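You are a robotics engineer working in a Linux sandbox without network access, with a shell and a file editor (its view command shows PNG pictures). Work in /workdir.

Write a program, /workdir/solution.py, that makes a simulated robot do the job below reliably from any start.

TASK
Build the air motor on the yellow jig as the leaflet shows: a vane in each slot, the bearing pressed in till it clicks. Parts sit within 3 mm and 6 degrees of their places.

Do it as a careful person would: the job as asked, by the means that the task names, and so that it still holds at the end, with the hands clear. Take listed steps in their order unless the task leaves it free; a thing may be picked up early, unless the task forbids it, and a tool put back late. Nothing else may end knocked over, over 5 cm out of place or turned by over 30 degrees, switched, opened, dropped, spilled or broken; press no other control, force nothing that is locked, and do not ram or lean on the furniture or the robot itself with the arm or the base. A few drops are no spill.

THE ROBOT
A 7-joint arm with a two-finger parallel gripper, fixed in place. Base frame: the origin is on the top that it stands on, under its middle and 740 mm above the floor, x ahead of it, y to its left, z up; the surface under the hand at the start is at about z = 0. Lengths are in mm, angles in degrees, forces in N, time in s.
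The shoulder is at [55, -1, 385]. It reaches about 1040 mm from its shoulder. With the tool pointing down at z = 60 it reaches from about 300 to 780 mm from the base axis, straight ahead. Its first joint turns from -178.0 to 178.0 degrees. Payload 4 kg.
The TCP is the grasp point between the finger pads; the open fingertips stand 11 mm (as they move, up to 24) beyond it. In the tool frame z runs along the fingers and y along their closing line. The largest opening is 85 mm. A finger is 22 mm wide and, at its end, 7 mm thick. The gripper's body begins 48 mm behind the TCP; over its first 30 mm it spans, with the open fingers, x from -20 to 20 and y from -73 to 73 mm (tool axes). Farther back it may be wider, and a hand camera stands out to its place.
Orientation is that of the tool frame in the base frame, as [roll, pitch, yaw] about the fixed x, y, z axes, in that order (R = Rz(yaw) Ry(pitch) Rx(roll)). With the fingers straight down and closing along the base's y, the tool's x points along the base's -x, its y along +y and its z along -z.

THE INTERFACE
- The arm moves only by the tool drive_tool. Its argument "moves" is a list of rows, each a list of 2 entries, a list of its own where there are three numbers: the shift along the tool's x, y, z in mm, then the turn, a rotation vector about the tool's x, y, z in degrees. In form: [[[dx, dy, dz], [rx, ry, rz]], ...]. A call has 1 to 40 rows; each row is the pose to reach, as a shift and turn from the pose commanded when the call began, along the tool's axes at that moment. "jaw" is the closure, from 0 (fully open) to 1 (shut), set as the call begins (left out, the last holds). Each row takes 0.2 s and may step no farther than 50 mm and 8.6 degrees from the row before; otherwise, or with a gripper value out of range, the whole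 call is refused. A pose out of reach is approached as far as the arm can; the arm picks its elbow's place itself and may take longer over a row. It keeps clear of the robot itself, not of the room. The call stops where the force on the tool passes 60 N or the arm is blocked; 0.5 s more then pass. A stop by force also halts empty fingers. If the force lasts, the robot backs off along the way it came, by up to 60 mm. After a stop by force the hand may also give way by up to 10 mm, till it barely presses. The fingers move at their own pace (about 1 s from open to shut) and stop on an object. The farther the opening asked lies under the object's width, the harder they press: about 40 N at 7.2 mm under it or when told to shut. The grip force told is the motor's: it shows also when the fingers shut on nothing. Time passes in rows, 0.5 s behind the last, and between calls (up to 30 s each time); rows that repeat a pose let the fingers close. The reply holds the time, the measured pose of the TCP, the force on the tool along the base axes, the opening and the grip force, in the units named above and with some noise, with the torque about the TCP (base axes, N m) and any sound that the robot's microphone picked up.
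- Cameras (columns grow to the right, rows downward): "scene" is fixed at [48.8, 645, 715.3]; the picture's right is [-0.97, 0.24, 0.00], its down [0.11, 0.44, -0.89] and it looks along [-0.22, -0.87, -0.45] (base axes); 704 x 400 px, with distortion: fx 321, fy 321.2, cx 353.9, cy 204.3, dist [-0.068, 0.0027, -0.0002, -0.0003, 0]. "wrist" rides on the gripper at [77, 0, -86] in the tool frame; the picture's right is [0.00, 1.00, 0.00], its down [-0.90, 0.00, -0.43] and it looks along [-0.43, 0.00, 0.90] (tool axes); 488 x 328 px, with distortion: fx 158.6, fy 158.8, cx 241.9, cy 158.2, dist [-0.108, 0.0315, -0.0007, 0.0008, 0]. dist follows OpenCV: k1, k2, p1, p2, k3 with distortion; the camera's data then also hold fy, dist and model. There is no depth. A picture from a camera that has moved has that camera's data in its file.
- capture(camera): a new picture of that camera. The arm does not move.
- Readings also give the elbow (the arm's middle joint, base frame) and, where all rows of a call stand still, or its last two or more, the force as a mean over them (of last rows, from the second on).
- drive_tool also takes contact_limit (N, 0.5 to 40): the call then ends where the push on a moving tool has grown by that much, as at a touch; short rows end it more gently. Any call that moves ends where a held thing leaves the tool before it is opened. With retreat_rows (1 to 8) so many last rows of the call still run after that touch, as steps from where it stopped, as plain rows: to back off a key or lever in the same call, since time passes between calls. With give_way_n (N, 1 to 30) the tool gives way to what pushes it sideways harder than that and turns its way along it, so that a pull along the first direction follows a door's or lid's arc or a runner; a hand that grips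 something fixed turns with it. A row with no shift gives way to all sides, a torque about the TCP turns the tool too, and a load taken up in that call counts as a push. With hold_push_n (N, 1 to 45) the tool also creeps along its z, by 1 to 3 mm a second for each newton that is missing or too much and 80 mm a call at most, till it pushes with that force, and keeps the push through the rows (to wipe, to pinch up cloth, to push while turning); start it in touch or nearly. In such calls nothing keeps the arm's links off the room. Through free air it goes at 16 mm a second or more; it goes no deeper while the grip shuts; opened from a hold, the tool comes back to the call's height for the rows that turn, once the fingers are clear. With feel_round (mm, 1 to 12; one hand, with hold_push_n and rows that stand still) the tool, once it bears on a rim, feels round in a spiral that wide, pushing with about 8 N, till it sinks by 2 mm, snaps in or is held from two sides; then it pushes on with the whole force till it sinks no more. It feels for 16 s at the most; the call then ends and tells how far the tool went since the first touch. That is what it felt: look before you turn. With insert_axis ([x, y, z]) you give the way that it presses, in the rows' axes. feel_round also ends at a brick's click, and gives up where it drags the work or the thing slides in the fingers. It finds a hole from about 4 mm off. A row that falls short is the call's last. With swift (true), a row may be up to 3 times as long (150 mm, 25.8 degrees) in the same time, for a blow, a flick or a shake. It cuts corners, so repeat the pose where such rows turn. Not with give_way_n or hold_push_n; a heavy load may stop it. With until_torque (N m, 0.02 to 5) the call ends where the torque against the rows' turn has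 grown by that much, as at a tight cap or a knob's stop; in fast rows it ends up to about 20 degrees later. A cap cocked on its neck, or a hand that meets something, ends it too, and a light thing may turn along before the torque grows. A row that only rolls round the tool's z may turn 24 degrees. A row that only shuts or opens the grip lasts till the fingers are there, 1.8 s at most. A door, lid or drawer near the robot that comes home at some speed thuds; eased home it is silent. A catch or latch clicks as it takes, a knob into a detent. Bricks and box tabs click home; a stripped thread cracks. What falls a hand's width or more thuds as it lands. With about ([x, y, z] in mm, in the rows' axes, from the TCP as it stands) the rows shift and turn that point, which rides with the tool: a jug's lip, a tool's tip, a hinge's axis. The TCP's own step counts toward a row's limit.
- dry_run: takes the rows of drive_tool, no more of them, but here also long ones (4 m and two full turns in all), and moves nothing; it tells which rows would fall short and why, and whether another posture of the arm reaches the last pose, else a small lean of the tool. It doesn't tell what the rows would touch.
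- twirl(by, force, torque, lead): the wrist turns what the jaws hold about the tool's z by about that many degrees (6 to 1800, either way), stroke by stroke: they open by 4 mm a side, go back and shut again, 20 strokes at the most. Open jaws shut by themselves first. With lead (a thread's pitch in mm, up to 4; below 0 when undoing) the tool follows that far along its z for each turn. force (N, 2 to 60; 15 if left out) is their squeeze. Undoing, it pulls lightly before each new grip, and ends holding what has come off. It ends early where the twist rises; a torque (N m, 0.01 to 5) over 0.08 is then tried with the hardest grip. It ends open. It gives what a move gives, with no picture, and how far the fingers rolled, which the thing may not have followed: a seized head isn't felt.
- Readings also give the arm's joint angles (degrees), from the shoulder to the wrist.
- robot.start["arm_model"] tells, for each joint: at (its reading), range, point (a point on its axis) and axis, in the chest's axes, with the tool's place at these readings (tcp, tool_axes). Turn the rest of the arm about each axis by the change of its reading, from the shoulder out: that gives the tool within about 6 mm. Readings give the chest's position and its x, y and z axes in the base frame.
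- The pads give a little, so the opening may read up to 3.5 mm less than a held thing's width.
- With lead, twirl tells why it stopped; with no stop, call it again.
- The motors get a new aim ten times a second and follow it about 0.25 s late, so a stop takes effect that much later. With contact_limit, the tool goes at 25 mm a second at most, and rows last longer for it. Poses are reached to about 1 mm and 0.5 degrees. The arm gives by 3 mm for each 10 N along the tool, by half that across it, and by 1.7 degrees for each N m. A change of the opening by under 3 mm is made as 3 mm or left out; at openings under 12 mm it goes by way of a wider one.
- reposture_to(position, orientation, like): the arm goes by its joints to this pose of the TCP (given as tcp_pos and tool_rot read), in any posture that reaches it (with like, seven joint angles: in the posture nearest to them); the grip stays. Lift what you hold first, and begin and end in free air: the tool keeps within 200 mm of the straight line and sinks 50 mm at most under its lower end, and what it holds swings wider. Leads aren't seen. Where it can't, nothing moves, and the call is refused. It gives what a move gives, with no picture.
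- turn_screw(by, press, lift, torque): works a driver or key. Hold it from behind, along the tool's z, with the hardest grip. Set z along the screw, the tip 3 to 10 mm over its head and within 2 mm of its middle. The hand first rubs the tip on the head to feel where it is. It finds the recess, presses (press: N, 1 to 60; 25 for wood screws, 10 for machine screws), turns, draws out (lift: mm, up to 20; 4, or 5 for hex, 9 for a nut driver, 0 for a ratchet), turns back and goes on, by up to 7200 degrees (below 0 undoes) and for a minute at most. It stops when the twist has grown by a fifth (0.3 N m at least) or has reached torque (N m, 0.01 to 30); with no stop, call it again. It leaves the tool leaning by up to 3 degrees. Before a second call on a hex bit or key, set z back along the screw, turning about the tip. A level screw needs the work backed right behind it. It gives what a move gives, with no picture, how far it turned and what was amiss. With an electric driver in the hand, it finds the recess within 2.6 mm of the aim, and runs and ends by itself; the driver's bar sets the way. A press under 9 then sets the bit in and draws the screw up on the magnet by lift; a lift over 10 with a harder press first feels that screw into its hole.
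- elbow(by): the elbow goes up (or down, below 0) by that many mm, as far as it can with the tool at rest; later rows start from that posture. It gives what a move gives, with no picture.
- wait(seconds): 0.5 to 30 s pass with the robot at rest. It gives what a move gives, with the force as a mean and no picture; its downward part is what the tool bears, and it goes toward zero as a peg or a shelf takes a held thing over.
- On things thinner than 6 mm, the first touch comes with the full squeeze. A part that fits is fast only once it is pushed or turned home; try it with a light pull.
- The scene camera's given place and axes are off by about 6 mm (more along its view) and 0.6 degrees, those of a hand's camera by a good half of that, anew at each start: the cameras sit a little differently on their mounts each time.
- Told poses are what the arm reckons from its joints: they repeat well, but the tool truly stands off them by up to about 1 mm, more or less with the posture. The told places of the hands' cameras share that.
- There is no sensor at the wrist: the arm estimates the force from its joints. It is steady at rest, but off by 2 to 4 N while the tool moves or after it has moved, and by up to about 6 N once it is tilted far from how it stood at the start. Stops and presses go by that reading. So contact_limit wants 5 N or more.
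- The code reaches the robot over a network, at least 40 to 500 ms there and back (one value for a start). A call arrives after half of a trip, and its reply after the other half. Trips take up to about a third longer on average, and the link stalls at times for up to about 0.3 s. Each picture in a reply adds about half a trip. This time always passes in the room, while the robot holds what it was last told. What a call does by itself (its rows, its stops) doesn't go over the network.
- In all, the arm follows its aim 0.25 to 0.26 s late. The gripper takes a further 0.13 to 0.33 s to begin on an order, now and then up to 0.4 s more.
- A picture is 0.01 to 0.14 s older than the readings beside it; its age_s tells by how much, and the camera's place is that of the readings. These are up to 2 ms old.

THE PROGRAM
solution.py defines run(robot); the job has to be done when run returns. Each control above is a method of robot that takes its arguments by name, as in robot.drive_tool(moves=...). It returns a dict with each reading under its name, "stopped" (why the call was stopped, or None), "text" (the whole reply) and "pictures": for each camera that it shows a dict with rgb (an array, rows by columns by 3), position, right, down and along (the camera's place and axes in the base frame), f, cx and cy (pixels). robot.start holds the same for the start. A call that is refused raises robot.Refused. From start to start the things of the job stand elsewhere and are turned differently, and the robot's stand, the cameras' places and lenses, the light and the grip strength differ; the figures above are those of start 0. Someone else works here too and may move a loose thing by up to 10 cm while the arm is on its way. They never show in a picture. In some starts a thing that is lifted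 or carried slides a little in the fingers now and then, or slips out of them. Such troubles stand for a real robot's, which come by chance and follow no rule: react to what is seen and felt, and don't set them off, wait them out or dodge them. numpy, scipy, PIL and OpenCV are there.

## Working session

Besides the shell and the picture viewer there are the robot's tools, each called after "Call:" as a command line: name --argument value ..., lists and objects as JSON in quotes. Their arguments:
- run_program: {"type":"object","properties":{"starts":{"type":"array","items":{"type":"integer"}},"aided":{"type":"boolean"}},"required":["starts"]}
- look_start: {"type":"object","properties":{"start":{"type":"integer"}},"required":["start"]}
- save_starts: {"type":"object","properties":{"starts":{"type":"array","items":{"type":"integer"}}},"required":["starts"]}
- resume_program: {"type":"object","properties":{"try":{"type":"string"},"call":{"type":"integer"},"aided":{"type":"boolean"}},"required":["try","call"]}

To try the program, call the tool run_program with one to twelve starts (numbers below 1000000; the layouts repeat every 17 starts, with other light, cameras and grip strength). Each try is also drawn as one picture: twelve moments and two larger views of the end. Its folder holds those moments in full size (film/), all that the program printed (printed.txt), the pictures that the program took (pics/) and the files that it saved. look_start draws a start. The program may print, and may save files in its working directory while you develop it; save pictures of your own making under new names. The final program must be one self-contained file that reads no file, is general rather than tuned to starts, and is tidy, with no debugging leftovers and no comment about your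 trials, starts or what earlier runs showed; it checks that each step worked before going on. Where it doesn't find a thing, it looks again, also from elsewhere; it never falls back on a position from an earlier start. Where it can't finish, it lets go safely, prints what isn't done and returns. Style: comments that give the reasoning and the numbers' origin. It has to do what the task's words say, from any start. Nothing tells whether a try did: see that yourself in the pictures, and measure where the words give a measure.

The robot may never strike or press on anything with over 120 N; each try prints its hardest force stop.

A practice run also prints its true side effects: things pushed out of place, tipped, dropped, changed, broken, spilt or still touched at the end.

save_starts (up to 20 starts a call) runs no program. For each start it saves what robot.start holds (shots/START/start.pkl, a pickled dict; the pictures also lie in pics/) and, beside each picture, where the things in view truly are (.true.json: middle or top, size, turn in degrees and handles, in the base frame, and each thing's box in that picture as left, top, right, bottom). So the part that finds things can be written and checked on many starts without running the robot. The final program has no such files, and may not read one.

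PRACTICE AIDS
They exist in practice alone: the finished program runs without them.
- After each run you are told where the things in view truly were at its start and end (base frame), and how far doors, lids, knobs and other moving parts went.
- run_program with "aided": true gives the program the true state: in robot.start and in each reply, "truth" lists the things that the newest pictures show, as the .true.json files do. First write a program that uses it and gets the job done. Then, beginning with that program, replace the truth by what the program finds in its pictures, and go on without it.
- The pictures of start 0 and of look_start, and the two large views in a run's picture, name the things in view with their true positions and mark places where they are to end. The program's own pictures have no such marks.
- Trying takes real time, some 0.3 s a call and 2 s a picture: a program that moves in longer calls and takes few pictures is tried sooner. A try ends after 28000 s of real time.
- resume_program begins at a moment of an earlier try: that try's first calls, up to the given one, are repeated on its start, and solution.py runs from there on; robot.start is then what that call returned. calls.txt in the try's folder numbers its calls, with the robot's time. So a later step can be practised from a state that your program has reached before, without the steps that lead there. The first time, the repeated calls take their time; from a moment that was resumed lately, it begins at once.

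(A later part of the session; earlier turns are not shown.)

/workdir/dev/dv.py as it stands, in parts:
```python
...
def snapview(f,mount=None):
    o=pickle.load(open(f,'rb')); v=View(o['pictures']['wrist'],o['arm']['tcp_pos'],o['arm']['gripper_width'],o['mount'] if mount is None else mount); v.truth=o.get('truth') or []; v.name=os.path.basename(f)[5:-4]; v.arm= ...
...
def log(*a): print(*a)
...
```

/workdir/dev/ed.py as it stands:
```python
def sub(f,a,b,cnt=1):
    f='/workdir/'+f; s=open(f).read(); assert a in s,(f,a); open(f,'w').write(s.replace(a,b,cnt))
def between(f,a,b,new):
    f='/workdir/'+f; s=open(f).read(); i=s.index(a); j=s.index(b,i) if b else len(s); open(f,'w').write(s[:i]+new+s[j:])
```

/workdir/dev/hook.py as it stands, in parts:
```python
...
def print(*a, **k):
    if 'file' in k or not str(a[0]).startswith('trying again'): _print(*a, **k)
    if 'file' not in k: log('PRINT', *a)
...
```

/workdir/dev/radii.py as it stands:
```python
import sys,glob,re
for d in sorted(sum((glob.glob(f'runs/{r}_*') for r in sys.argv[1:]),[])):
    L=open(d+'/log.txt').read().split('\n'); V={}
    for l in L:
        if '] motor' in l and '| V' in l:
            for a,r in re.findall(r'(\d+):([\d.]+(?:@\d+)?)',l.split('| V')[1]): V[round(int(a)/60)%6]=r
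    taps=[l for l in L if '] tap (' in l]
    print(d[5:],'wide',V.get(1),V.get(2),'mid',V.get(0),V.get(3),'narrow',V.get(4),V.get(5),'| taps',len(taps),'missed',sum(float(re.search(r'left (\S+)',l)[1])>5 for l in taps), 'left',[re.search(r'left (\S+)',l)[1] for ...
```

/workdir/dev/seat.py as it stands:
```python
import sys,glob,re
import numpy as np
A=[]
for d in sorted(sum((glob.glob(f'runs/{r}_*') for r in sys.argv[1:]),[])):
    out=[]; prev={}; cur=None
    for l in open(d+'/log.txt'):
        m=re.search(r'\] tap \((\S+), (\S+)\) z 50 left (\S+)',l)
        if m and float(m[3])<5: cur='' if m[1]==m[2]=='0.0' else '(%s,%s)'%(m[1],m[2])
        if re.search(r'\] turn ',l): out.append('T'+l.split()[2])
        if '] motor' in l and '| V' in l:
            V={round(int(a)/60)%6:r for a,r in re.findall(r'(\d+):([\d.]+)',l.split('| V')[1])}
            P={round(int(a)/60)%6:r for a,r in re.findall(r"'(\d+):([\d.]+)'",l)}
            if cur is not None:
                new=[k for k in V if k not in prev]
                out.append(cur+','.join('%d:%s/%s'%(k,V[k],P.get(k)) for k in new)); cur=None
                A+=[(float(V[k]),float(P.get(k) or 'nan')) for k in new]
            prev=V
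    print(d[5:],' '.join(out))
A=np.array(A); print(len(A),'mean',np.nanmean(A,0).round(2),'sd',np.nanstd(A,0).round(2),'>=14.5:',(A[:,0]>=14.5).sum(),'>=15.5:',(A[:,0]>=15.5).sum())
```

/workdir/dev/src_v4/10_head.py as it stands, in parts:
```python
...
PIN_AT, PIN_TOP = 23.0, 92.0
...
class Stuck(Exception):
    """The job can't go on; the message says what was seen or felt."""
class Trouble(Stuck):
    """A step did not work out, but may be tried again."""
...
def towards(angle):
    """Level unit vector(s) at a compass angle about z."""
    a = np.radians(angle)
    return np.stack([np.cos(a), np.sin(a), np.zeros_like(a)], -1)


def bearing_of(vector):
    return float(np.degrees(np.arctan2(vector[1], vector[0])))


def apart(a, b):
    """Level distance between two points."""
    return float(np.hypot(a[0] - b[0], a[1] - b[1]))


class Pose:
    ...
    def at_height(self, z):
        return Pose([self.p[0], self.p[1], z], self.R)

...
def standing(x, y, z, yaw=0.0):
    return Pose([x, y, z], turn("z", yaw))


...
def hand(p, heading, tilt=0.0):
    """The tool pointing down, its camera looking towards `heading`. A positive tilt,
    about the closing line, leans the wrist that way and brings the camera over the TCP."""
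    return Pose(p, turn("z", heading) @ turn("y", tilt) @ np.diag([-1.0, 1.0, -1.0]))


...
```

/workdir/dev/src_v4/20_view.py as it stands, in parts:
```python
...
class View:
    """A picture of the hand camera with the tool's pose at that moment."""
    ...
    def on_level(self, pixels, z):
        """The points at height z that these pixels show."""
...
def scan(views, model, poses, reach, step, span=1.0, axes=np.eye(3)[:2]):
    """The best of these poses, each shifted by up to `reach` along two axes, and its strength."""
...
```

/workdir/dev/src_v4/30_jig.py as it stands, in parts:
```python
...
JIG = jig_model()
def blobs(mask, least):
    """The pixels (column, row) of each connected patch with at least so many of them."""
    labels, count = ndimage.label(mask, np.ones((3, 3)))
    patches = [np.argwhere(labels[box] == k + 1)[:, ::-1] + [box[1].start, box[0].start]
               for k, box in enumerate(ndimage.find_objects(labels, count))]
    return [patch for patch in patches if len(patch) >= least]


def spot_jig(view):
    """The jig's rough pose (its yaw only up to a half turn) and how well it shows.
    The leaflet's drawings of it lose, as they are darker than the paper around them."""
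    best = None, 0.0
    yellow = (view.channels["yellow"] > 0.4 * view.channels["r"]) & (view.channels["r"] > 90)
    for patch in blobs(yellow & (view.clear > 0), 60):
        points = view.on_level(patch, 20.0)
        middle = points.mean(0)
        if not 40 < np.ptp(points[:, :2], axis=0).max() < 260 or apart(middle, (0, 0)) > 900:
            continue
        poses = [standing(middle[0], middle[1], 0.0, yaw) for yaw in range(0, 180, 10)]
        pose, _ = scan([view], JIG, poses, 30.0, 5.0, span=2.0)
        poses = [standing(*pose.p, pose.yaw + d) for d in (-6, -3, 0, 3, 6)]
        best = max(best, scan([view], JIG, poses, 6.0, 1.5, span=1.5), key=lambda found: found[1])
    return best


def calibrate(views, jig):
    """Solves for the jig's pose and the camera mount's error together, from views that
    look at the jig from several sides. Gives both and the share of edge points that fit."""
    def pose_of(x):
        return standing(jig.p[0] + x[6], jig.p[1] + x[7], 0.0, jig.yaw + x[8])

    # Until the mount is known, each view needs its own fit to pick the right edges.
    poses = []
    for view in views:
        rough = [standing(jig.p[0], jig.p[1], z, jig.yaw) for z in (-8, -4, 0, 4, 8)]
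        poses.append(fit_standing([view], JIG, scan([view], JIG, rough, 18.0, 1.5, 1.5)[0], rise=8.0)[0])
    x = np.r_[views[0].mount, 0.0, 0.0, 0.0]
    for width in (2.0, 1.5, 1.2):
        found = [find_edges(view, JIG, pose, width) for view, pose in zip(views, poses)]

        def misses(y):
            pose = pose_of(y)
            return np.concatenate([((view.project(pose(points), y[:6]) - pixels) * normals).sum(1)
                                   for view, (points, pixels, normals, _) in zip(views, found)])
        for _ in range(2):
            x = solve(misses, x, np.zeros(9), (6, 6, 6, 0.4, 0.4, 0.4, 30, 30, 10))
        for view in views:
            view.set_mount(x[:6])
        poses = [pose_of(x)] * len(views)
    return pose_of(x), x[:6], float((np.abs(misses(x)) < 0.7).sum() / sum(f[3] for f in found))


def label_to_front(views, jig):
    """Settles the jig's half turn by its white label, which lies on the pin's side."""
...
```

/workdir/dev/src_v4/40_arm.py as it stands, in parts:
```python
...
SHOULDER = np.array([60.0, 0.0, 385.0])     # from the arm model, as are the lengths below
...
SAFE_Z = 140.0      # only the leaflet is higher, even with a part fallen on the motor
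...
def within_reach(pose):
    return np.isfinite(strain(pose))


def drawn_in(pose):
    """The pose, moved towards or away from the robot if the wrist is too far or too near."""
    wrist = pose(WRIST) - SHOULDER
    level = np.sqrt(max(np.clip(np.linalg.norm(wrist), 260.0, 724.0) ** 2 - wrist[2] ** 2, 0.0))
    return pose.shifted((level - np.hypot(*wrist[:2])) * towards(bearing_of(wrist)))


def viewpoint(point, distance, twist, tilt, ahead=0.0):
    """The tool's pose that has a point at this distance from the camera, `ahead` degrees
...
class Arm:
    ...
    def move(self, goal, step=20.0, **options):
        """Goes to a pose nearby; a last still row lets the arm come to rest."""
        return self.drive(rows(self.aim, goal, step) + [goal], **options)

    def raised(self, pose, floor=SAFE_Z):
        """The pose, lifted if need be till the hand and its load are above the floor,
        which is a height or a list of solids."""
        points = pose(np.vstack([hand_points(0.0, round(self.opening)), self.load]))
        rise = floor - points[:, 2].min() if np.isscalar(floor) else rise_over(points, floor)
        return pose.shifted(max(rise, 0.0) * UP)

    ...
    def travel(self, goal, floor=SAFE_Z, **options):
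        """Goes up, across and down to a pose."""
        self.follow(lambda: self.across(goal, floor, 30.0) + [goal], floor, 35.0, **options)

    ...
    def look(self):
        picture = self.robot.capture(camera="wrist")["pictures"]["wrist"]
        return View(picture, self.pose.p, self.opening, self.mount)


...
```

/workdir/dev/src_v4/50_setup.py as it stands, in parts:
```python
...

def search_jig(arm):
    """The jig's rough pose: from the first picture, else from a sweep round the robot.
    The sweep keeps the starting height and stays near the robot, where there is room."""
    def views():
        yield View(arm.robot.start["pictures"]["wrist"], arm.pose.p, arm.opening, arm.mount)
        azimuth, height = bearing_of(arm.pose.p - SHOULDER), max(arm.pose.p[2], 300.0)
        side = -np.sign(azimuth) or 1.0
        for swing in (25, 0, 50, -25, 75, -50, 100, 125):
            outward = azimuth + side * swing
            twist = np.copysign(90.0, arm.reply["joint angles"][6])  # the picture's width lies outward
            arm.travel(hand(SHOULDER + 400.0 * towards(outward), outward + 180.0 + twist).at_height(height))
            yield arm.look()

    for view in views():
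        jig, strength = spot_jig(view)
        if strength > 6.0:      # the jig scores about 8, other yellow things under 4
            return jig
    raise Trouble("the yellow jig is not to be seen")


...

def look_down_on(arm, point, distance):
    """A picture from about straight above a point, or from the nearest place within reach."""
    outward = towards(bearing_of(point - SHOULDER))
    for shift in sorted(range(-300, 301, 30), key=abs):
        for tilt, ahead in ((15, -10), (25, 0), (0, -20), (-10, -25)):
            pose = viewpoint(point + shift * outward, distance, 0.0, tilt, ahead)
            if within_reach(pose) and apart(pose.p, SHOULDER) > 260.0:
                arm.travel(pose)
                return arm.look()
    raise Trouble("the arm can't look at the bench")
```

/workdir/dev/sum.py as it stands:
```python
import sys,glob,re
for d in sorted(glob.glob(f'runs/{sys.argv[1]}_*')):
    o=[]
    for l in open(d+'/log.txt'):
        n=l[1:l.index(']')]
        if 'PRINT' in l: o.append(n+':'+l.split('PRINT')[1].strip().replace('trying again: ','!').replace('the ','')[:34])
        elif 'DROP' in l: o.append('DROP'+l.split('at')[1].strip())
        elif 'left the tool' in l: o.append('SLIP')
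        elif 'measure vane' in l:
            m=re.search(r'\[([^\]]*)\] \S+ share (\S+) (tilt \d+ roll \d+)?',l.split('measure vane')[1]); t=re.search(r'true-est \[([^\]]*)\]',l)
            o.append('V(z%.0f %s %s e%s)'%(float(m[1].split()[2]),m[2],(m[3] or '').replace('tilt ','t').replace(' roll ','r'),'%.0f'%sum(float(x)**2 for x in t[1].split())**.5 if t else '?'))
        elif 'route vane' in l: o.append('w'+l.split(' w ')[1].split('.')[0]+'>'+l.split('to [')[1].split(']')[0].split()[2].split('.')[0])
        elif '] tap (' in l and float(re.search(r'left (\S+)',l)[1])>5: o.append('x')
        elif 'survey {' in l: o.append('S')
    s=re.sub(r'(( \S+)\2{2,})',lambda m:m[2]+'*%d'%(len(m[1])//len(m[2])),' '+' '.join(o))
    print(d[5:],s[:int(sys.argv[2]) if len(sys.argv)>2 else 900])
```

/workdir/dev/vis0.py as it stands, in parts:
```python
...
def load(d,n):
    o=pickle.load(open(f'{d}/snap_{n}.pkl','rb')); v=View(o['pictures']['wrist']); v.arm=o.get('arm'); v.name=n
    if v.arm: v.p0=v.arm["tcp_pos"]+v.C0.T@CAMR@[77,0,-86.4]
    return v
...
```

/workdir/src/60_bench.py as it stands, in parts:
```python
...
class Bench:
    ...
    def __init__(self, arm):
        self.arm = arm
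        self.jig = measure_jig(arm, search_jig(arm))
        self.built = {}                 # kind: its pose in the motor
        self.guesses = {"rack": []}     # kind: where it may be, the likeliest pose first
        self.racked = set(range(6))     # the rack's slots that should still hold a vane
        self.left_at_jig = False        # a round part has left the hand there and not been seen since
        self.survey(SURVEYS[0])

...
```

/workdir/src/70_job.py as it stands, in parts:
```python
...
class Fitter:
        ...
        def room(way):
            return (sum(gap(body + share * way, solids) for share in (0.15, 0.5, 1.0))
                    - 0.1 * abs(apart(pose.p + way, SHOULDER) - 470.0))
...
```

Call:
run_program --starts '[53,54,55,56,57,58,59,60,61,62,63,64]' --aided true

```text
start 53: the program ran to its end; ended at 34 s after 20 calls; force stops 0; side effects: none; picture: runs/045_start53/film.png
truly, at the start (base frame, mm): slotted rotor middle [335.0, -153.0, 46.0], turned 58.0 degrees; motor cylinder middle [251.0, -202.0, 19.0], turned 54.0 degrees; fibre vane middle [519.0, -232.0, 25.0], turned 46.0 degrees; fibre vane middle [545.0, -257.0, 25.0], turned 46.0 degrees; fibre vane middle [571.0, -282.0, 25.0], turned 46.0 degrees; fibre vane middle [597.0, -307.0, 25.0], turned 46.0 degrees; fibre vane middle [623.0, -332.0, 25.0], turned 46.0 degrees; fibre vane middle [649.0, -357.0, 25.0], turned 46.0 degrees; end plate middle [366.0, -316.0, 8.0], turned 174.0 degrees; rotor bearing middle [533.0, -64.0, 4.0], turned -140.0 degrees
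truly, at the end (base frame, mm): slotted rotor middle [335.0, -153.0, 46.0], turned 58.0 degrees; motor cylinder middle [251.0, -202.0, 19.0], turned 54.0 degrees; fibre vane middle [519.0, -232.0, 25.0], turned 46.0 degrees; fibre vane middle [545.0, -257.0, 25.0], turned 46.0 degrees; fibre vane middle [571.0, -282.0, 25.0], turned 46.0 degrees; fibre vane middle [597.0, -307.0, 25.0], turned 46.0 degrees; fibre vane middle [623.0, -332.0, 25.0], turned 46.0 degrees; fibre vane middle [649.0, -357.0, 25.0], turned 46.0 degrees; end plate middle [366.0, -316.0, 8.0], turned 174.0 degrees; rotor bearing middle [533.0, -64.0, 4.0], turned -140.0 degrees; rotor block middle [283.0, 0.0, 15.0], turned -45.0 degrees; vane rack middle [584.0, -295.0, 10.0], turned -44.0 degrees; leaflet middle [538.0, 120.0, 133.0], turned -43.0 degrees
Stopped: the pictures of the jig don't agree. Not done: rotor, cylinder, vanes, end plate, bearing, pressing the bearing in.

start 54: the program ran to its end; ended at 835 s after 338 calls; force stops 0; side effects: none; picture: runs/045_start54/film.png
truly, at the start (base frame, mm): slotted rotor middle [104.0, -249.0, 38.0], turned 101.0 degrees; motor cylinder middle [16.0, -390.0, 19.0], turned 179.0 degrees; fibre vane middle [216.0, -632.0, 25.0], turned -9.0 degrees; fibre vane middle [204.0, -703.0, 25.0], turned -9.0 degrees; fibre vane middle [199.0, -738.0, 25.0], turned -9.0 degrees; fibre vane middle [193.0, -774.0, 25.0], turned -9.0 degrees; fibre vane middle [187.0, -809.0, 25.0], turned -9.0 degrees; end plate middle [288.0, -408.0, 8.0], turned -165.0 degrees; rotor bearing middle [102.0, -344.0, 4.0], turned 78.0 degrees; rotor block middle [200.0, -250.0, 15.0], turned -90.0 degrees; vane rack middle [202.0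, -720.0, 10.0], turned -99.0 degrees; leaflet middle [484.0, -461.0, 133.0], turned -91.0 degrees
truly, at the end (base frame, mm): slotted rotor middle [140.0, -450.0, 58.0], turned -29.0 degrees; motor cylinder middle [140.0, -450.0, 61.0], turned -90.0 degrees; end plate middle [140.0, -450.0, 88.0], turned -89.0 degrees; rotor bearing middle [140.0, -450.0, 92.0], turned 117.0 degrees; rotor block middle [200.0, -250.0, 15.0], turned -90.0 degrees; vane rack middle [202.0, -720.0, 10.0], turned -99.0 degrees; leaflet middle [484.0, -461.0, 133.0], turned -91.0 degrees
The motor is built.

start 55: the program ran to its end; ended at 551 s after 238 calls; force stops 0; side effects: none; picture: runs/045_start55/film.png
truly, at the start (base frame, mm): slotted rotor middle [403.0, -97.0, 38.0], turned 35.0 degrees; motor cylinder middle [353.0, -239.0, 19.0], turned -158.0 degrees; fibre vane middle [497.0, -273.0, 25.0], turned 22.0 degrees; fibre vane middle [510.0, -307.0, 25.0], turned 22.0 degrees; fibre vane middle [524.0, -340.0, 25.0], turned 22.0 degrees; fibre vane middle [537.0, -374.0, 25.0], turned 22.0 degrees; fibre vane middle [550.0, -407.0, 25.0], turned 22.0 degrees; fibre vane middle [564.0, -441.0, 25.0], turned 22.0 degrees; end plate middle [476.0, 65.0, 8.0], turned -46.0 degrees; rotor bearing middle [502.0, -458.0, 4.0], turned -45.0 degrees; leaflet middle [703.0, 102.0, 133.0], turned -44.0 degrees; rotor block middle [389.0, 36.0, 15.0], turned -45.0 degrees
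truly, at the end (base frame, mm): slotted rotor middle [488.0, -148.0, 58.0], turned 14.0 degrees; motor cylinder middle [488.0, -148.0, 61.0], turned -45.0 degrees; end plate middle [488.0, -149.0, 88.0], turned -46.0 degrees; rotor bearing middle [488.0, -149.0, 92.0], turned -43.0 degrees; rotor block middle [389.0, 36.0, 15.0], turned -45.0 degrees; vane rack middle [530.0, -356.0, 10.0], turned -68.0 degrees; leaflet middle [703.0, 102.0, 133.0], turned -44.0 degrees
The motor is built.

start 56: the program ran to its end; ended at 571 s after 234 calls; force stops 0; side effects: none; picture: runs/045_start56/film.png
truly, at the start (base frame, mm): slotted rotor middle [326.0, -293.0, 38.0], turned 115.0 degrees; motor cylinder middle [469.0, -137.0, 19.0], turned 68.0 degrees; fibre vane middle [523.0, -403.0, 25.0], turned 70.0 degrees; fibre vane middle [557.0, -415.0, 25.0], turned 70.0 degrees; fibre vane middle [590.0, -428.0, 25.0], turned 70.0 degrees; fibre vane middle [624.0, -440.0, 25.0], turned 70.0 degrees; fibre vane middle [658.0, -453.0, 25.0], turned 70.0 degrees; fibre vane middle [692.0, -465.0, 25.0], turned 70.0 degrees; end plate middle [360.0, -382.0, 8.0], turned 68.0 degrees; rotor bearing middle [638.0, -315.0, 4.0], turned 116.0 degrees; leaflet middle [730.0, -142.0, 133.0], turned -49.0 degrees; rotor block middle [354.0, -71.0, 15.0], turned -45.0 degrees; vane rack middle [607.0, -434.0, 10.0], turned -20.0 degrees
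truly, at the end (base frame, mm): slotted rotor middle [453.0, -255.0, 58.0], turned -166.0 degrees; motor cylinder middle [453.0, -255.0, 61.0], turned -45.0 degrees; end plate middle [453.0, -255.0, 88.0], turned -46.0 degrees; rotor bearing middle [453.0, -255.0, 92.0], turned 100.0 degrees; rotor block middle [354.0, -71.0, 15.0], turned -45.0 degrees; vane rack middle [607.0, -434.0, 10.0], turned -20.0 degrees; leaflet middle [730.0, -142.0, 133.0], turned -49.0 degrees
The motor is built.

start 57: the program ran to its end; ended at 1004 s after 390 calls; force stops 0; side effects: none; picture: runs/045_start57/film.png
truly, at the start (base frame, mm): slotted rotor middle [538.0, -81.0, 38.0], turned -15.0 degrees; motor cylinder middle [522.0, 16.0, 19.0], turned -157.0 degrees; end plate middle [344.0, -130.0, 8.0], turned 80.0 degrees; rotor bearing middle [561.0, -157.0, 4.0], turned -95.0 degrees; vane rack middle [526.0, -260.0, 10.0], turned -31.0 degrees
truly, at the end (base frame, mm): slotted rotor middle [417.0, -77.0, 58.0], turned -165.0 degrees; motor cylinder middle [418.0, -77.0, 61.0], turned -45.0 degrees; end plate middle [417.0, -77.0, 88.0], turned -45.0 degrees; rotor bearing middle [417.0, -77.0, 92.0], turned -91.0 degrees; rotor block middle [318.0, 106.0, 15.0], turned -45.0 degrees; vane rack middle [526.0, -260.0, 10.0], turned -31.0 degrees; leaflet middle [578.0, 202.0, 133.0], turned -39.0 degrees
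The motor is built.

start 58: the program ran to its end; ended at 662 s after 267 calls; force stops 0; side effects: none; picture: runs/045_start58/film.png
truly, at the start (base frame, mm): slotted rotor middle [524.0, -175.0, 38.0], turned 174.0 degrees; motor cylinder middle [238.0, -251.0, 19.0], turned 65.0 degrees; fibre vane middle [550.0, -400.0, 25.0], turned 70.0 degrees; fibre vane middle [584.0, -413.0, 25.0], turned 70.0 degrees; fibre vane middle [618.0, -425.0, 25.0], turned 70.0 degrees; fibre vane middle [652.0, -437.0, 25.0], turned 70.0 degrees; fibre vane middle [685.0, -449.0, 25.0], turned 70.0 degrees; end plate middle [362.0, -421.0, 8.0], turned 121.0 degrees; rotor bearing middle [572.0, -283.0, 4.0], turned -173.0 degrees; vane rack middle [635.0, -431.0, 10.0], turned -20.0 degrees; rotor block middle [354.0, -71.0, 15.0], turned -45.0 degrees; leaflet middle [736.0, -155.0, 133.0], turned -43.0 degrees
truly, at the end (base frame, mm): slotted rotor middle [453.0, -255.0, 58.0], turned -106.0 degrees; motor cylinder middle [453.0, -255.0, 61.0], turned -46.0 degrees; end plate middle [453.0, -255.0, 88.0], turned -46.0 degrees; rotor bearing middle [453.0, -255.0, 92.0], turned -175.0 degrees; rotor block middle [354.0, -71.0, 15.0], turned -45.0 degrees; leaflet middle [736.0, -155.0, 133.0], turned -43.0 degrees; vane rack middle [635.0, -431.0, 10.0], turned -20.0 degrees
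The motor is built.

start 59: the program ran to its end; ended at 793 s after 319 calls; force stops 0; side effects: none; picture: runs/045_start59/film.png
truly, at the start (base frame, mm): slotted rotor middle [260.0, -130.0, 38.0], turned 61.0 degrees; motor cylinder middle [144.0, -153.0, 19.0], turned 80.0 degrees; fibre vane middle [449.0, -288.0, 25.0], turned 45.0 degrees; fibre vane middle [475.0, -313.0, 25.0], turned 45.0 degrees; fibre vane middle [500.0, -339.0, 25.0], turned 45.0 degrees; fibre vane middle [526.0, -364.0, 25.0], turned 45.0 degrees; fibre vane middle [551.0, -390.0, 25.0], turned 45.0 degrees; fibre vane middle [577.0, -415.0, 25.0], turned 45.0 degrees; end plate middle [437.0, -84.0, 8.0], turned -155.0 degrees; rotor bearing middle [302.0, -264.0, 4.0], turned 64.0 degrees; leaflet middle [526.0, 88.0, 133.0], turned -40.0 degrees; rotor block middle [283.0, 0.0, 15.0], turned -45.0 degrees; vane rack middle [513.0, -351.0, 10.0], turned -45.0 degrees
truly, at the end (base frame, mm): slotted rotor middle [382.0, -184.0, 58.0], turned 132.0 degrees; motor cylinder middle [382.0, -183.0, 61.0], turned -43.0 degrees; end plate middle [382.0, -184.0, 88.0], turned -45.0 degrees; rotor bearing middle [382.0, -184.0, 92.0], turned 77.0 degrees; rotor block middle [283.0, 0.0, 15.0], turned -45.0 degrees; vane rack middle [512.0, -351.0, 10.0], turned -45.0 degrees; leaflet middle [526.0, 88.0, 133.0], turned -40.0 degrees
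The motor is built.

start 60: the program ran to its end; ended at 791 s after 300 calls; force stops 0; side effects: none; picture: runs/045_start60/film.png
truly, at the start (base frame, mm): slotted rotor middle [591.0, -278.0, 18.0], turned -124.0 degrees; motor cylinder middle [362.0, -192.0, 19.0], turned 38.0 degrees; fibre vane middle [508.0, -423.0, 25.0], turned 78.0 degrees; fibre vane middle [543.0, -430.0, 25.0], turned 78.0 degrees; fibre vane middle [578.0, -437.0, 25.0], turned 78.0 degrees; fibre vane middle [613.0, -445.0, 25.0], turned 78.0 degrees; fibre vane middle [649.0, -452.0, 25.0], turned 78.0 degrees; fibre vane middle [684.0, -460.0, 25.0], turned 78.0 degrees; end plate middle [504.0, -117.0, 8.0], turned 16.0 degrees; rotor bearing middle [695.0, -311.0, 4.0], turned 74.0 degrees; vane rack middle [596.0, -441.0, 10.0], turned -12.0 degrees; rotor block middle [389.0, -35.0, 15.0], turned -45.0 degrees; leaflet middle [742.0, -25.0, 133.0], turned -40.0 degrees
truly, at the end (base frame, mm): slotted rotor middle [488.0, -219.0, 58.0], turned 15.0 degrees; motor cylinder middle [488.0, -219.0, 61.0], turned -45.0 degrees; end plate middle [488.0, -220.0, 88.0], turned -45.0 degrees; rotor bearing middle [488.0, -220.0, 92.0], turned 69.0 degrees; rotor block middle [388.0, -35.0, 15.0], turned -45.0 degrees; vane rack middle [595.0, -441.0, 10.0], turned -12.0 degrees; leaflet middle [742.0, -25.0, 133.0], turned -40.0 degrees
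The motor is built.

start 61: the program ran to its end; ended at 646 s after 250 calls; force stops 0; side effects: none; picture: runs/045_start61/film.png
truly, at the start (base frame, mm): slotted rotor middle [335.0, -148.0, 38.0], turned 55.0 degrees; motor cylinder middle [436.0, -39.0, 19.0], turned -163.0 degrees; fibre vane middle [350.0, -279.0, 25.0], turned 73.0 degrees; fibre vane middle [385.0, -289.0, 25.0], turned 73.0 degrees; fibre vane middle [419.0, -300.0, 25.0], turned 73.0 degrees; fibre vane middle [453.0, -310.0, 25.0], turned 73.0 degrees; fibre vane middle [488.0, -321.0, 25.0], turned 73.0 degrees; end plate middle [563.0, -155.0, 8.0], turned 38.0 degrees; rotor bearing middle [668.0, -355.0, 4.0], turned -27.0 degrees; vane rack middle [436.0, -305.0, 10.0], turned -17.0 degrees
truly, at the end (base frame, mm): slotted rotor middle [417.0, -148.0, 58.0], turned 136.0 degrees; motor cylinder middle [417.0, -148.0, 61.0], turned -45.0 degrees; end plate middle [418.0, -148.0, 88.0], turned -47.0 degrees; rotor bearing middle [418.0, -148.0, 92.0], turned -9.0 degrees; vane rack middle [436.0, -305.0, 10.0], turned -17.0 degrees; rotor block middle [318.0, 35.0, 15.0], turned -45.0 degrees; leaflet middle [705.0, 39.0, 133.0], turned -43.0 degrees
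The motor is built.

start 62: the program ran to its end; ended at 569 s after 244 calls; force stops 0; side effects: none; picture: runs/045_start62/film.png
truly, at the start (base frame, mm): slotted rotor middle [451.0, 175.0, 38.0], turned 68.0 degrees; motor cylinder middle [291.0, -107.0, 19.0], turned -58.0 degrees; fibre vane middle [590.0, -10.0, 25.0], turned 90.0 degrees; fibre vane middle [626.0, -10.0, 25.0], turned 90.0 degrees; fibre vane middle [662.0, -10.0, 25.0], turned 90.0 degrees; fibre vane middle [698.0, -10.0, 25.0], turned 90.0 degrees; fibre vane middle [734.0, -10.0, 25.0], turned 90.0 degrees; fibre vane middle [770.0, -10.0, 25.0], turned 90.0 degrees; end plate middle [792.0, 176.0, 8.0], turned -160.0 degrees; rotor bearing middle [668.0, -120.0, 4.0], turned 109.0 degrees; vane rack middle [680.0, -10.0, 10.0], turned 0.0 degrees; leaflet middle [501.0, 369.0, 133.0], turned 4.0 degrees; rotor block middle [250.0, 100.0, 15.0], turned 0.0 degrees
truly, at the end (base frame, mm): slotted rotor middle [450.0, 40.0, 58.0], turned -60.0 degrees; motor cylinder middle [450.0, 40.0, 61.0], turned -2.0 degrees; end plate middle [450.0, 40.0, 88.0], turned 0.0 degrees; rotor bearing middle [450.0, 40.0, 92.0], turned 113.0 degrees; rotor block middle [250.0, 100.0, 15.0], turned 0.0 degrees; vane rack middle [679.0, -10.0, 10.0], turned 0.0 degrees; leaflet middle [501.0, 369.0, 133.0], turned 4.0 degrees
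The motor is built.

start 63: the program ran to its end; ended at 693 s after 267 calls; force stops 0; side effects: none; picture: runs/045_start63/film.png
truly, at the start (base frame, mm): slotted rotor middle [597.0, -254.0, 38.0], turned 72.0 degrees; motor cylinder middle [273.0, -223.0, 19.0], turned -160.0 degrees; fibre vane middle [511.0, -388.0, 25.0], turned 55.0 degrees; fibre vane middle [541.0, -408.0, 25.0], turned 55.0 degrees; fibre vane middle [570.0, -429.0, 25.0], turned 55.0 degrees; fibre vane middle [600.0, -449.0, 25.0], turned 55.0 degrees; fibre vane middle [630.0, -470.0, 25.0], turned 55.0 degrees; fibre vane middle [659.0, -490.0, 25.0], turned 55.0 degrees; end plate middle [484.0, -317.0, 8.0], turned -133.0 degrees; rotor bearing middle [413.0, -400.0, 4.0], turned -133.0 degrees; leaflet middle [629.0, -4.0, 133.0], turned -48.0 degrees; rotor block middle [318.0, -35.0, 15.0], turned -45.0 degrees
truly, at the end (base frame, mm): slotted rotor middle [417.0, -219.0, 58.0], turned -107.0 degrees; motor cylinder middle [417.0, -219.0, 61.0], turned -45.0 degrees; end plate middle [417.0, -219.0, 88.0], turned -44.0 degrees; rotor bearing middle [417.0, -219.0, 92.0], turned -114.0 degrees; rotor block middle [318.0, -35.0, 15.0], turned -45.0 degrees; leaflet middle [629.0, -4.0, 133.0], turned -48.0 degrees; vane rack middle [585.0, -439.0, 10.0], turned -35.0 degrees
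The motor is built.

start 64: the program ran to its end; ended at 687 s after 279 calls; force stops 0; side effects: none; picture: runs/045_start64/film.png
truly, at the start (base frame, mm): slotted rotor middle [294.0, 76.0, 38.0], turned -33.0 degrees; motor cylinder middle [303.0, -163.0, 19.0], turned -140.0 degrees; end plate middle [512.0, -488.0, 8.0], turned -67.0 degrees; rotor bearing middle [778.0, -220.0, 4.0], turned 103.0 degrees
truly, at the end (base frame, mm): slotted rotor middle [488.0, -148.0, 58.0], turned -44.0 degrees; motor cylinder middle [488.0, -149.0, 61.0], turned -45.0 degrees; end plate middle [488.0, -149.0, 88.0], turned -45.0 degrees; rotor bearing middle [488.0, -149.0, 92.0], turned 79.0 degrees; vane rack middle [572.0, -277.0, 10.0], turned -21.0 degrees; rotor block middle [389.0, 35.0, 15.0], turned -45.0 degrees; leaflet middle [681.0, 70.0, 133.0], turned -31.0 degrees
The motor is built.
```

```bash
cd /workdir && cat runs/045_start53/log.txt; ls runs/045_start53 runs/045_start53/pics; python3 dev/seat.py 045; python3 dev/radii.py 045; python3 dev/sum.py 045 | cut -c1-200
```

```text
[6]   elbow [-68.5, 23.0, -30.6, 128.3, 21.4, 33.5, 35.7] [-0.1  0.3 -0.2]
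[8] jig [ 381.7 -183.4    0. ] 14.1 mount [-1.9  1.1 -1.7 -0.1 -0.2 -0.3] share 0.51
[8] PRINT Stopped: the pictures of the jig don't agree. Not done: rotor, cylinder, vanes, end plate, bearing, pressing the bearing in.
runs/045_start53:
calls.txt
film
film.png
log.txt
pics
printed.txt
snap_001_measure_jig-__init__.pkl
snap_002_measure_jig-__init__.pkl
snap_003_measure_jig-__init__.pkl
snap_004_measure_jig-__init__.pkl
snap_005_measure_jig-__init__.pkl
snap_006_measure_jig-__init__.pkl
snap_007_measure_jig-__init__.pkl
snap_008_measure_jig-__init__.pkl
solution.py

runs/045_start53/pics:
000_scene.json
000_scene.png
000_wrist.json
000_wrist.png
004_wrist.json
004_wrist.png
006_wrist.json
006_wrist.png
009_wrist.json
009_wrist.png
011_wrist.json
011_wrist.png
014_wrist.json
014_wrist.png
016_wrist.json
016_wrist.png
021_wrist.json
021_wrist.png
024_wrist.json
024_wrist.png
045_start53 
045_start54 Tfirst Tfirst 2:15.3/15.7 T-180 T-7 2:14.4/14.4 1:13.4/13.4 0:13.0/12.9 3:14.0/13.9 Tfirst Tfirst
045_start55 Tfirst Tfirst 1:13.3/13.2 2:12.4/12.4 0:16.3/15.4 3:12.7/12.7 T-60 3:12.0/12.7 Tfirst Tfirst
045_start56 Tfirst Tfirst 2:13.6/13.9 1:13.6/12.9 3:13.5/13.7 0:13.5/13.7 Tfirst Tfirst
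045_start57 Tfirst Tfirst Tfirst T5 1:15.3/14.2 2:12.4/12.9 T-180 T-9 2:12.6/13.7 1:12.4/12.4 0:15.6/14.9 3:14.1/13.7 Tfirst Tfirst
045_start58 Tfirst Tfirst 2:13.6/14.2 1:12.4/12.7 3:13.5/13.9 0:13.5/13.7 Tfirst Tfirst
045_start59 Tfirst Tfirst 2:12.6/12.9 1:13.3/13.2 3:13.5/12.7 0:12.7/12.7 Tfirst Tfirst
045_start60 Tfirst T-5 1:13.3/13.7 2:13.3/14.2 0:15.6/15.4 3:13.5/13.7 Tfirst Tfirst Tfirst
045_start61 Tfirst Thover Tfirst 1:12.6/12.9 2:12.4/13.4 0:14.1/13.2 3:14.9/15.2 Tfirst Tfirst
045_start62 Tfirst Tfirst 2:12.5/12.9 1:14.4/14.9 T-179 T-6 1:13.9/13.9 2:12.5/12.7 3:14.0/14.2 0:15.0/13.9 Tfirst Tfirst
045_start63 Tfirst Tfirst 2:17.7/16.4 T120 2:13.6/14.2 1:13.3/13.4 3:12.7/13.2 0:12.7/12.9 Tfirst Tfirst
045_start64 Tfirst Tfirst 1:12.4/12.4 2:13.3/13.7 0:12.7/12.7 3:14.2/14.2 Tfirst Tfirst
51 mean [13.59 13.65] sd [1.14 0.91] >=14.5: 8 >=15.5: 4
045_start53 wide None None mid None None narrow None None | taps 0 missed 0 left []
045_start54 wide 13.4 14.4 mid 13.0 14.0 narrow 13.9 13.9 | taps 8 missed 0 left []
045_start55 wide 14.3 14.6 mid 15.6 12.0 narrow 12.4 14.6 | taps 6 missed 0 left []
045_start56 wide 13.6 13.6 mid 13.5 13.5 narrow 13.3 12.6 | taps 6 missed 0 left []
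045_start57 wide 12.4 12.4 mid 15.6 14.1 narrow 13.6 14.6 | taps 6 missed 0 left []
045_start58 wide 12.6 14.6 mid 13.5 14.1 narrow 12.4 12.4 | taps 7 missed 0 left []
045_start59 wide 13.3 12.6 mid 12.7 13.5 narrow 14.3 12.6 | taps 9 missed 3 left []
045_start60 wide 13.3 13.3 mid 15.6 13.5 narrow 13.3 13.6 | taps 6 missed 0 left []
045_start61 wide 12.4 12.4 mid 14.1 14.9 narrow 13.6 13.3 | taps 6 missed 0 left []
045_start62 wide 13.9 12.5 mid 15.0 14.0 narrow 13.9 13.9 | taps 6 missed 0 left []
045_start63 wide 13.3 13.6 mid 12.7 12.7 narrow 13.3 13.6 | taps 7 missed 0 left []
045_start64 wide 12.6 14.3 mid 12.0 14.9 narrow 14.3 12.4 | taps 6 missed 0 left []
045_start53  8:Stopped: pictures of jig don't agr
045_start54  S 23:!fingers didn't shut on cylinder S w3>49*3 w10>6 V(z25 1.10  e0) w3>49 w10>6 V(z25 1.05  e1) w3>49 w10>71 94:The motor is built.
045_start55  S w3>49*5 w10>71 64:The motor is built.
045_start56  S w3>49*4 w10>71 w10>71 62:The motor is built.
045_start57  S 32:!fingers didn't shut on cylinder 36:!fingers didn't shut on cylinder S w3>49*6 107:The motor is built.
045_start58  S w3>49*3 w10>6 V(z25 1.05  e1) w3>49 w10>71 w10>71 69:The motor is built.
045_start59  S w3>49 SLIP 30:!stopped in row 5: held thing left V(z25 1.15  e1) w3>49*3 SLIP 45:!stopped in row 15: held thing lef V(z20 0.38 t90r0 e34) S V(z8 0.93 t69r0 e1) V(z2 0.92 t90r0 e1) w10>1
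045_start60  S w3>49*4 w10>71 w10>71 SLIP 58:!stopped in row 12: held thing lef S 82:The motor is built.
045_start61  S w3>49*3 SLIP 39:!stopped in row 5: held thing left V(z25 0.79  e0) w3>49 w3>49 w10>71 w10>71 70:The motor is built.
045_start62  S w3>49*6 66:The motor is built.
045_start63  S w3>49*4 w10>6 V(z25 1.05  e1) w3>49 w10>71 71:The motor is built.
045_start64  S w3>49*4 w10>71 w10>71 62:!fingers didn't shut on bearing S SLIP 74:!fingers didn't shut on bearing 79:The motor is built.
```

View /workdir/runs/045_start53/film.png

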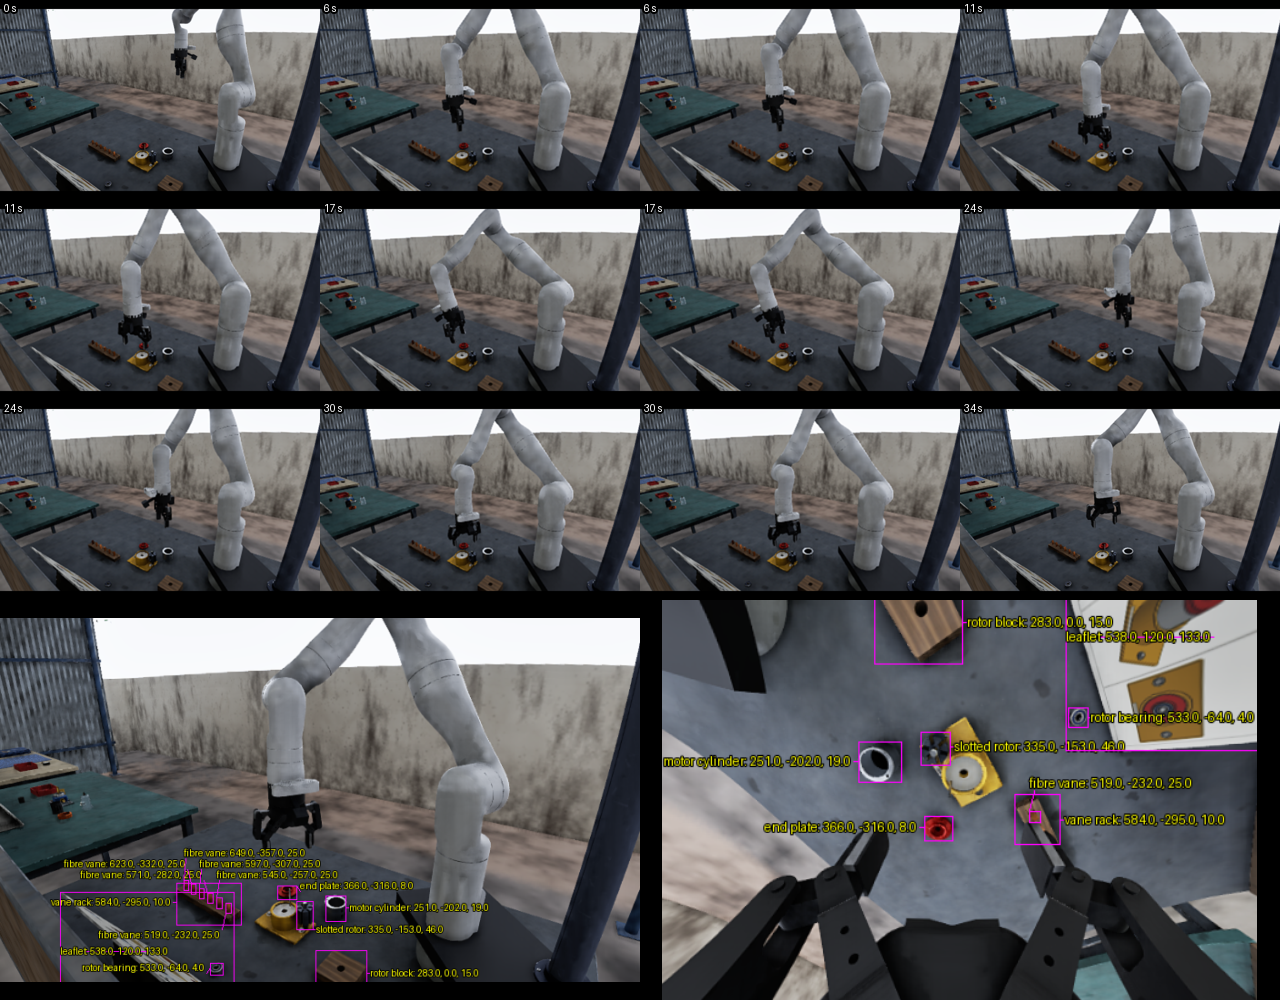

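```bash
cd /workdir && cat dev/dv.py | head -40; cat > dev/t55.py <<'EOF'
import sys, json, pickle, glob, time
src=''.join(open(f).read() for f in sorted(glob.glob('src/[1-8]*.py')))
exec(src); log=lambda *a:None
from PIL import Image
d='runs/045_start53'
V=[]
for f in sorted(glob.glob(d+'/snap_*')):
    o=pickle.load(open(f,'rb')); V.append(View(o['pictures']['wrist'],o['arm']['tcp_pos'],o['arm']['gripper_width'],np.zeros(6)))
for v in V:
    p,s=spot_jig(v); print(p.p.round(),round(p.yaw),round(s,1))
print(open(d+'/pics/000_wrist.json').read()[:600])
EOF
python3 dev/t55.py
```

```text
import glob,pickle,json,time,sys,os
exec(''.join(open(f).read() for f in sorted(glob.glob('/workdir/src/[1-8]*.py'))))
np.set_printoptions(suppress=True,linewidth=200)
def old(d,n,mount=np.zeros(6)):
    o=pickle.load(open(f'{d}/snap_{n}.pkl','rb')); return View(o['pictures']['wrist'],o['arm']['tcp_pos'],o['arm']['gripper_width'],mount)
def startview(s):
    o=pickle.load(open(f'shots/{s}/start.pkl','rb')); return View(o['pictures']['wrist'],o['tcp_pos'],o['gripper_width'],np.zeros(6))
def show(ims,cols,name='dev/m.png'):
    L=[np.clip(i,0,255).astype(np.uint8) for i in ims]
    H=max(i.shape[0] for i in L); W=max(i.shape[1] for i in L)
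    L=[np.pad(i,((0,H-i.shape[0]),(0,W-i.shape[1]),(0,0))) for i in L]
    while len(L)%cols: L.append(np.zeros_like(L[0]))
    cv2.imwrite(name,np.vstack([np.hstack(L[i:i+cols]) for i in range(0,len(L),cols)])[:,:,::-1])
def crop(v,c,half,sc,marks=(),text='',gamma=1.):
    c=np.int32(np.round(c)); M=np.array([[sc,0,sc*(half-c[0])],[0,sc,sc*(half-c[1])]],float)
    im=cv2.warpAffine(v.rgb,M,(int(2*half*sc),)*2,flags=cv2.INTER_CUBIC); im=(255*(im.clip(0,255)/255)**gamma).astype(np.uint8)
    for uv in marks:
        for q in uv: cv2.circle(im,tuple(np.int32(np.round((q-c+half)*sc*16))),12,(0,255,0),-1,cv2.LINE_AA,4)
    cv2.putText(im,str(text),(4,16),0,.5,(255,255,0),1,cv2.LINE_AA); return im
def marks(v,model,pose):
    out=[]
    for e in model:
        p,n,s=edge_in_view(v,e,pose); out.append(p[s])
    return out
def ortho(v,pose,half,res):
    g=np.arange(-half,half+1e-6,res); X,Y=np.meshgrid(g,-g)
    uv=v.project(pose(np.stack([X,Y,0*X],-1))).astype(np.float32); return cv2.remap(v.rgb,uv[...,0],uv[...,1],cv2.INTER_CUBIC)
def snapview(f,mount=None):
    o=pickle.load(open(f,'rb')); v=View(o['pictures']['wrist'],o['arm']['tcp_pos'],o['arm']['gripper_width'],o['mount'] if mount is None else mount); v.truth=o.get('truth') or []; v.name=os.path.basename(f)[5:-4]; v.arm=o['arm']; return v
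class Data:
    def __init__(s,n):
        s.n=n; s.d=[d for d in glob.glob(f'runs/01[123]_start{n}')][0]
        p,y,s.mount=pickle.load(open(s.d+'/jig.pkl','rb')); s.jig=standing(*p,y)
        s.survey=[snapview(f) for f in sorted(glob.glob(s.d+'/snap_*survey.pkl'))]
        s.T={}; s.vanes={}
        for v in s.survey:
            for t in v.truth:
                if t['name']=='fibre vane': s.vanes[tuple(t['centre'])]=t
                else: s.T[t['name']]=t
    def close(s,k): return [snapview(f) for f in sorted(glob.glob(s.d+f'/snap_{k}[0-9].pkl'))]
[ 379. -186.    0.] 134 8.2
[ 380. -186.    0.] 134 7.9
[ 381. -187.    0.] 134 8.1
[ 384. -186.    0.] 136 8.4
[ 386. -184.    0.] 133 8.9
[ 384. -181.    0.] 136 7.8
[ 381. -180.    0.] 134 8.3
[ 379. -180.    0.] 134 8.3
{"position": [56.9, -441.0, 464.0], "right": [-0.0022, 1.0, 0.0002], "down": [0.9029, 0.0019, 0.4299], "along": [0.4299, 0.0011, -0.9029], "f": 158.6, "cx": 241.9, "cy": 158.2, "fy": 158.8, "dist": [-0.108, 0.0315, -0.0007, 0.0008, 0], "model": "radial", "age_s": 0.11}
```

View /workdir/runs/045_start53/pics/000_wrist.png

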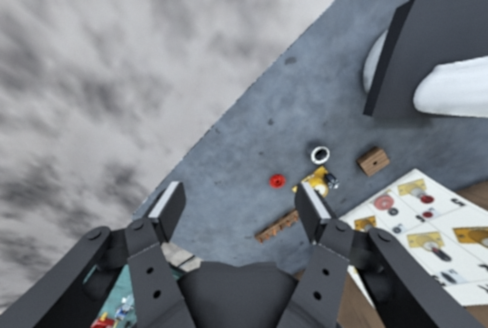

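```bash
cd /workdir && python3 - <<'EOF'
exec(open('dev/ed.py').read())
between('src/50_setup.py', 'def search_jig(arm):', 'def look_down_on', '''def sweep(arm):
    """The first picture, then more from a sweep round the robot. The sweep keeps
    the starting height and stays near the robot, where there is room."""
    azimuth, height = bearing_of(arm.pose.p - SHOULDER), max(arm.pose.p[2], 300.0)
    yield View(arm.robot.start["pictures"]["wrist"], arm.pose.p, arm.opening, arm.mount)
    side = -np.sign(azimuth) or 1.0
    for swing in (25, 0, 50, -25, 75, -50, 100, 125):
        outward = azimuth + side * swing
        twist = np.copysign(90.0, arm.reply["joint angles"][6])     # the picture's width lies outward
        arm.travel(hand(SHOULDER + 400.0 * towards(outward), outward + 180.0 + twist).at_height(height))
        yield arm.look()


def measure_jig(arm, rough):
    """Calibrates the camera on the jig and gives the jig's pose. Looks from all round, near
    and far, straight and aslant, keep the mount's shift and its turn apart."""
    side = np.copysign(1.0, arm.reply["joint angles"][6])
    views = []
    for twist, distance, tilt, ahead in ((135, 270, 0, -15), (135, 205, 20, 0), (90, 205, 0, -25),
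                                         (45, 205, 0, 5), (0, 210, -15, -5), (-45, 260, 0, -30),
                                         (-90, 205, 20, 0), (-135, 205, 0, 5)):
        pose = arm.raised(viewpoint(rough([0, 0, 30]), distance, side * twist, tilt, ahead), PIN_TOP + 14.0)
        if within_reach(pose):
            # The way to the first of them may lead over the leaflet, so it keeps its height.
            arm.travel(pose, SAFE_Z if views else max(arm.aim.p[2] - 30.0, SAFE_Z))
            views.append(arm.look())
    # From afar the base plate may have been half hidden, so its turn is taken from these views.
    rough = len(views) >= 4 and spot_jig(views)
    if not rough:
        raise Trouble("the jig doesn't show from enough sides")
    jig, mount, share = calibrate(views, rough)
    log('jig', jig.p, round(jig.yaw, 1), 'mount', mount, 'share %.2f' % share)  # dev
    if share < 0.6:
        raise Trouble("the pictures of the jig don't agree")
    arm.mount = mount
    return label_to_front(views, jig)


def find_jig(arm):
    for view in sweep(arm):
        rough = spot_jig([view])
        try:
            if rough:
                return measure_jig(arm, rough)
        except Trouble as trouble:
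            print("trying again:", trouble)
            arm.move(drawn_in(arm.raised(arm.aim, 300.0)))      # back above the leaflet
    raise Stuck("the yellow jig is not to be found")


''')
between('src/30_jig.py', 'def spot_jig(view):', 'def calibrate', '''def spot_jig(views):
    """The jig's rough pose (its yaw only up to a half turn) from the view that shows it best, or
    None. It scores about 8, other yellow things and the leaflet's drawings of it under 4."""
    best = None, 6.0
    for view in views:
        yellow = (view.channels["yellow"] > 0.4 * view.channels["r"]) & (view.channels["r"] > 90)
        for patch in blobs(yellow & (view.clear > 0), 60):
            points = view.on_level(patch, 20.0)
            middle = points.mean(0)
            if not 40 < np.ptp(points[:, :2], axis=0).max() < 260 or apart(middle, (0, 0)) > 900:
                continue
            poses = [standing(middle[0], middle[1], 0.0, yaw) for yaw in range(0, 180, 10)]
            pose, _ = scan([view], JIG, poses, 30.0, 5.0, span=2.0)
            poses = [standing(*pose.p, pose.yaw + d) for d in (-6, -3, 0, 3, 6)]
            best = max(best, scan([view], JIG, poses, 6.0, 1.5, span=1.5), key=lambda found: found[1])
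    return best[0]


''')
sub('src/60_bench.py','measure_jig(arm, search_jig(arm))','find_jig(arm)')
EOF
cat > dev/t55.py <<'EOF'
exec(open('dev/dv.py').read()); log=lambda *a:None
import re
from multiprocessing import Pool
def f(d):
    V=[snapview(x,np.zeros(6)) for x in sorted(glob.glob(d+'/snap_*measure_jig*'))]
    t=time.time(); r=spot_jig(V); t=time.time()-t
    j,m,s=calibrate(V,r)
    old=[l for l in open(d+'/log.txt') if '] jig' in l][0]
    op=np.array(re.search(r'jig \[(.*?)\]',old)[1].split(),float)
    return '%s %.1fs d%.1f yaw %.0f share %.2f/%s'%(d[5:],t,apart(op,j.p),j.yaw,s,old.split()[-1])
D=sorted(glob.glob('runs/04[0135]_*'))
with Pool(4) as p: R=p.map(f,D)
print('\n'.join(r for r in R if 'd0.0' not in r or 'start53' in r or 'start54' in r)); print(len(R))
EOF
nproc; python3 dev/t55.py
```

```text
2
040_start20 7.5s d0.1 yaw 90 share 0.94/0.94
040_start21 8.7s d0.1 yaw 135 share 0.93/0.93
040_start22 10.5s d0.1 yaw 135 share 0.92/0.92
041_start28 9.8s d0.1 yaw 0 share 0.94/0.94
041_start34 7.3s d0.1 yaw 135 share 0.93/0.93
041_start35 7.3s d0.1 yaw 135 share 0.94/0.94
043_start48 6.1s d0.1 yaw 135 share 0.95/0.95
043_start49 6.6s d0.1 yaw 45 share 0.91/0.91
045_start53 6.5s d0.1 yaw 135 share 0.89/0.51
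045_start54 5.7s d0.0 yaw 90 share 0.96/0.96
045_start60 5.4s d0.1 yaw 135 share 0.95/0.95
40
```

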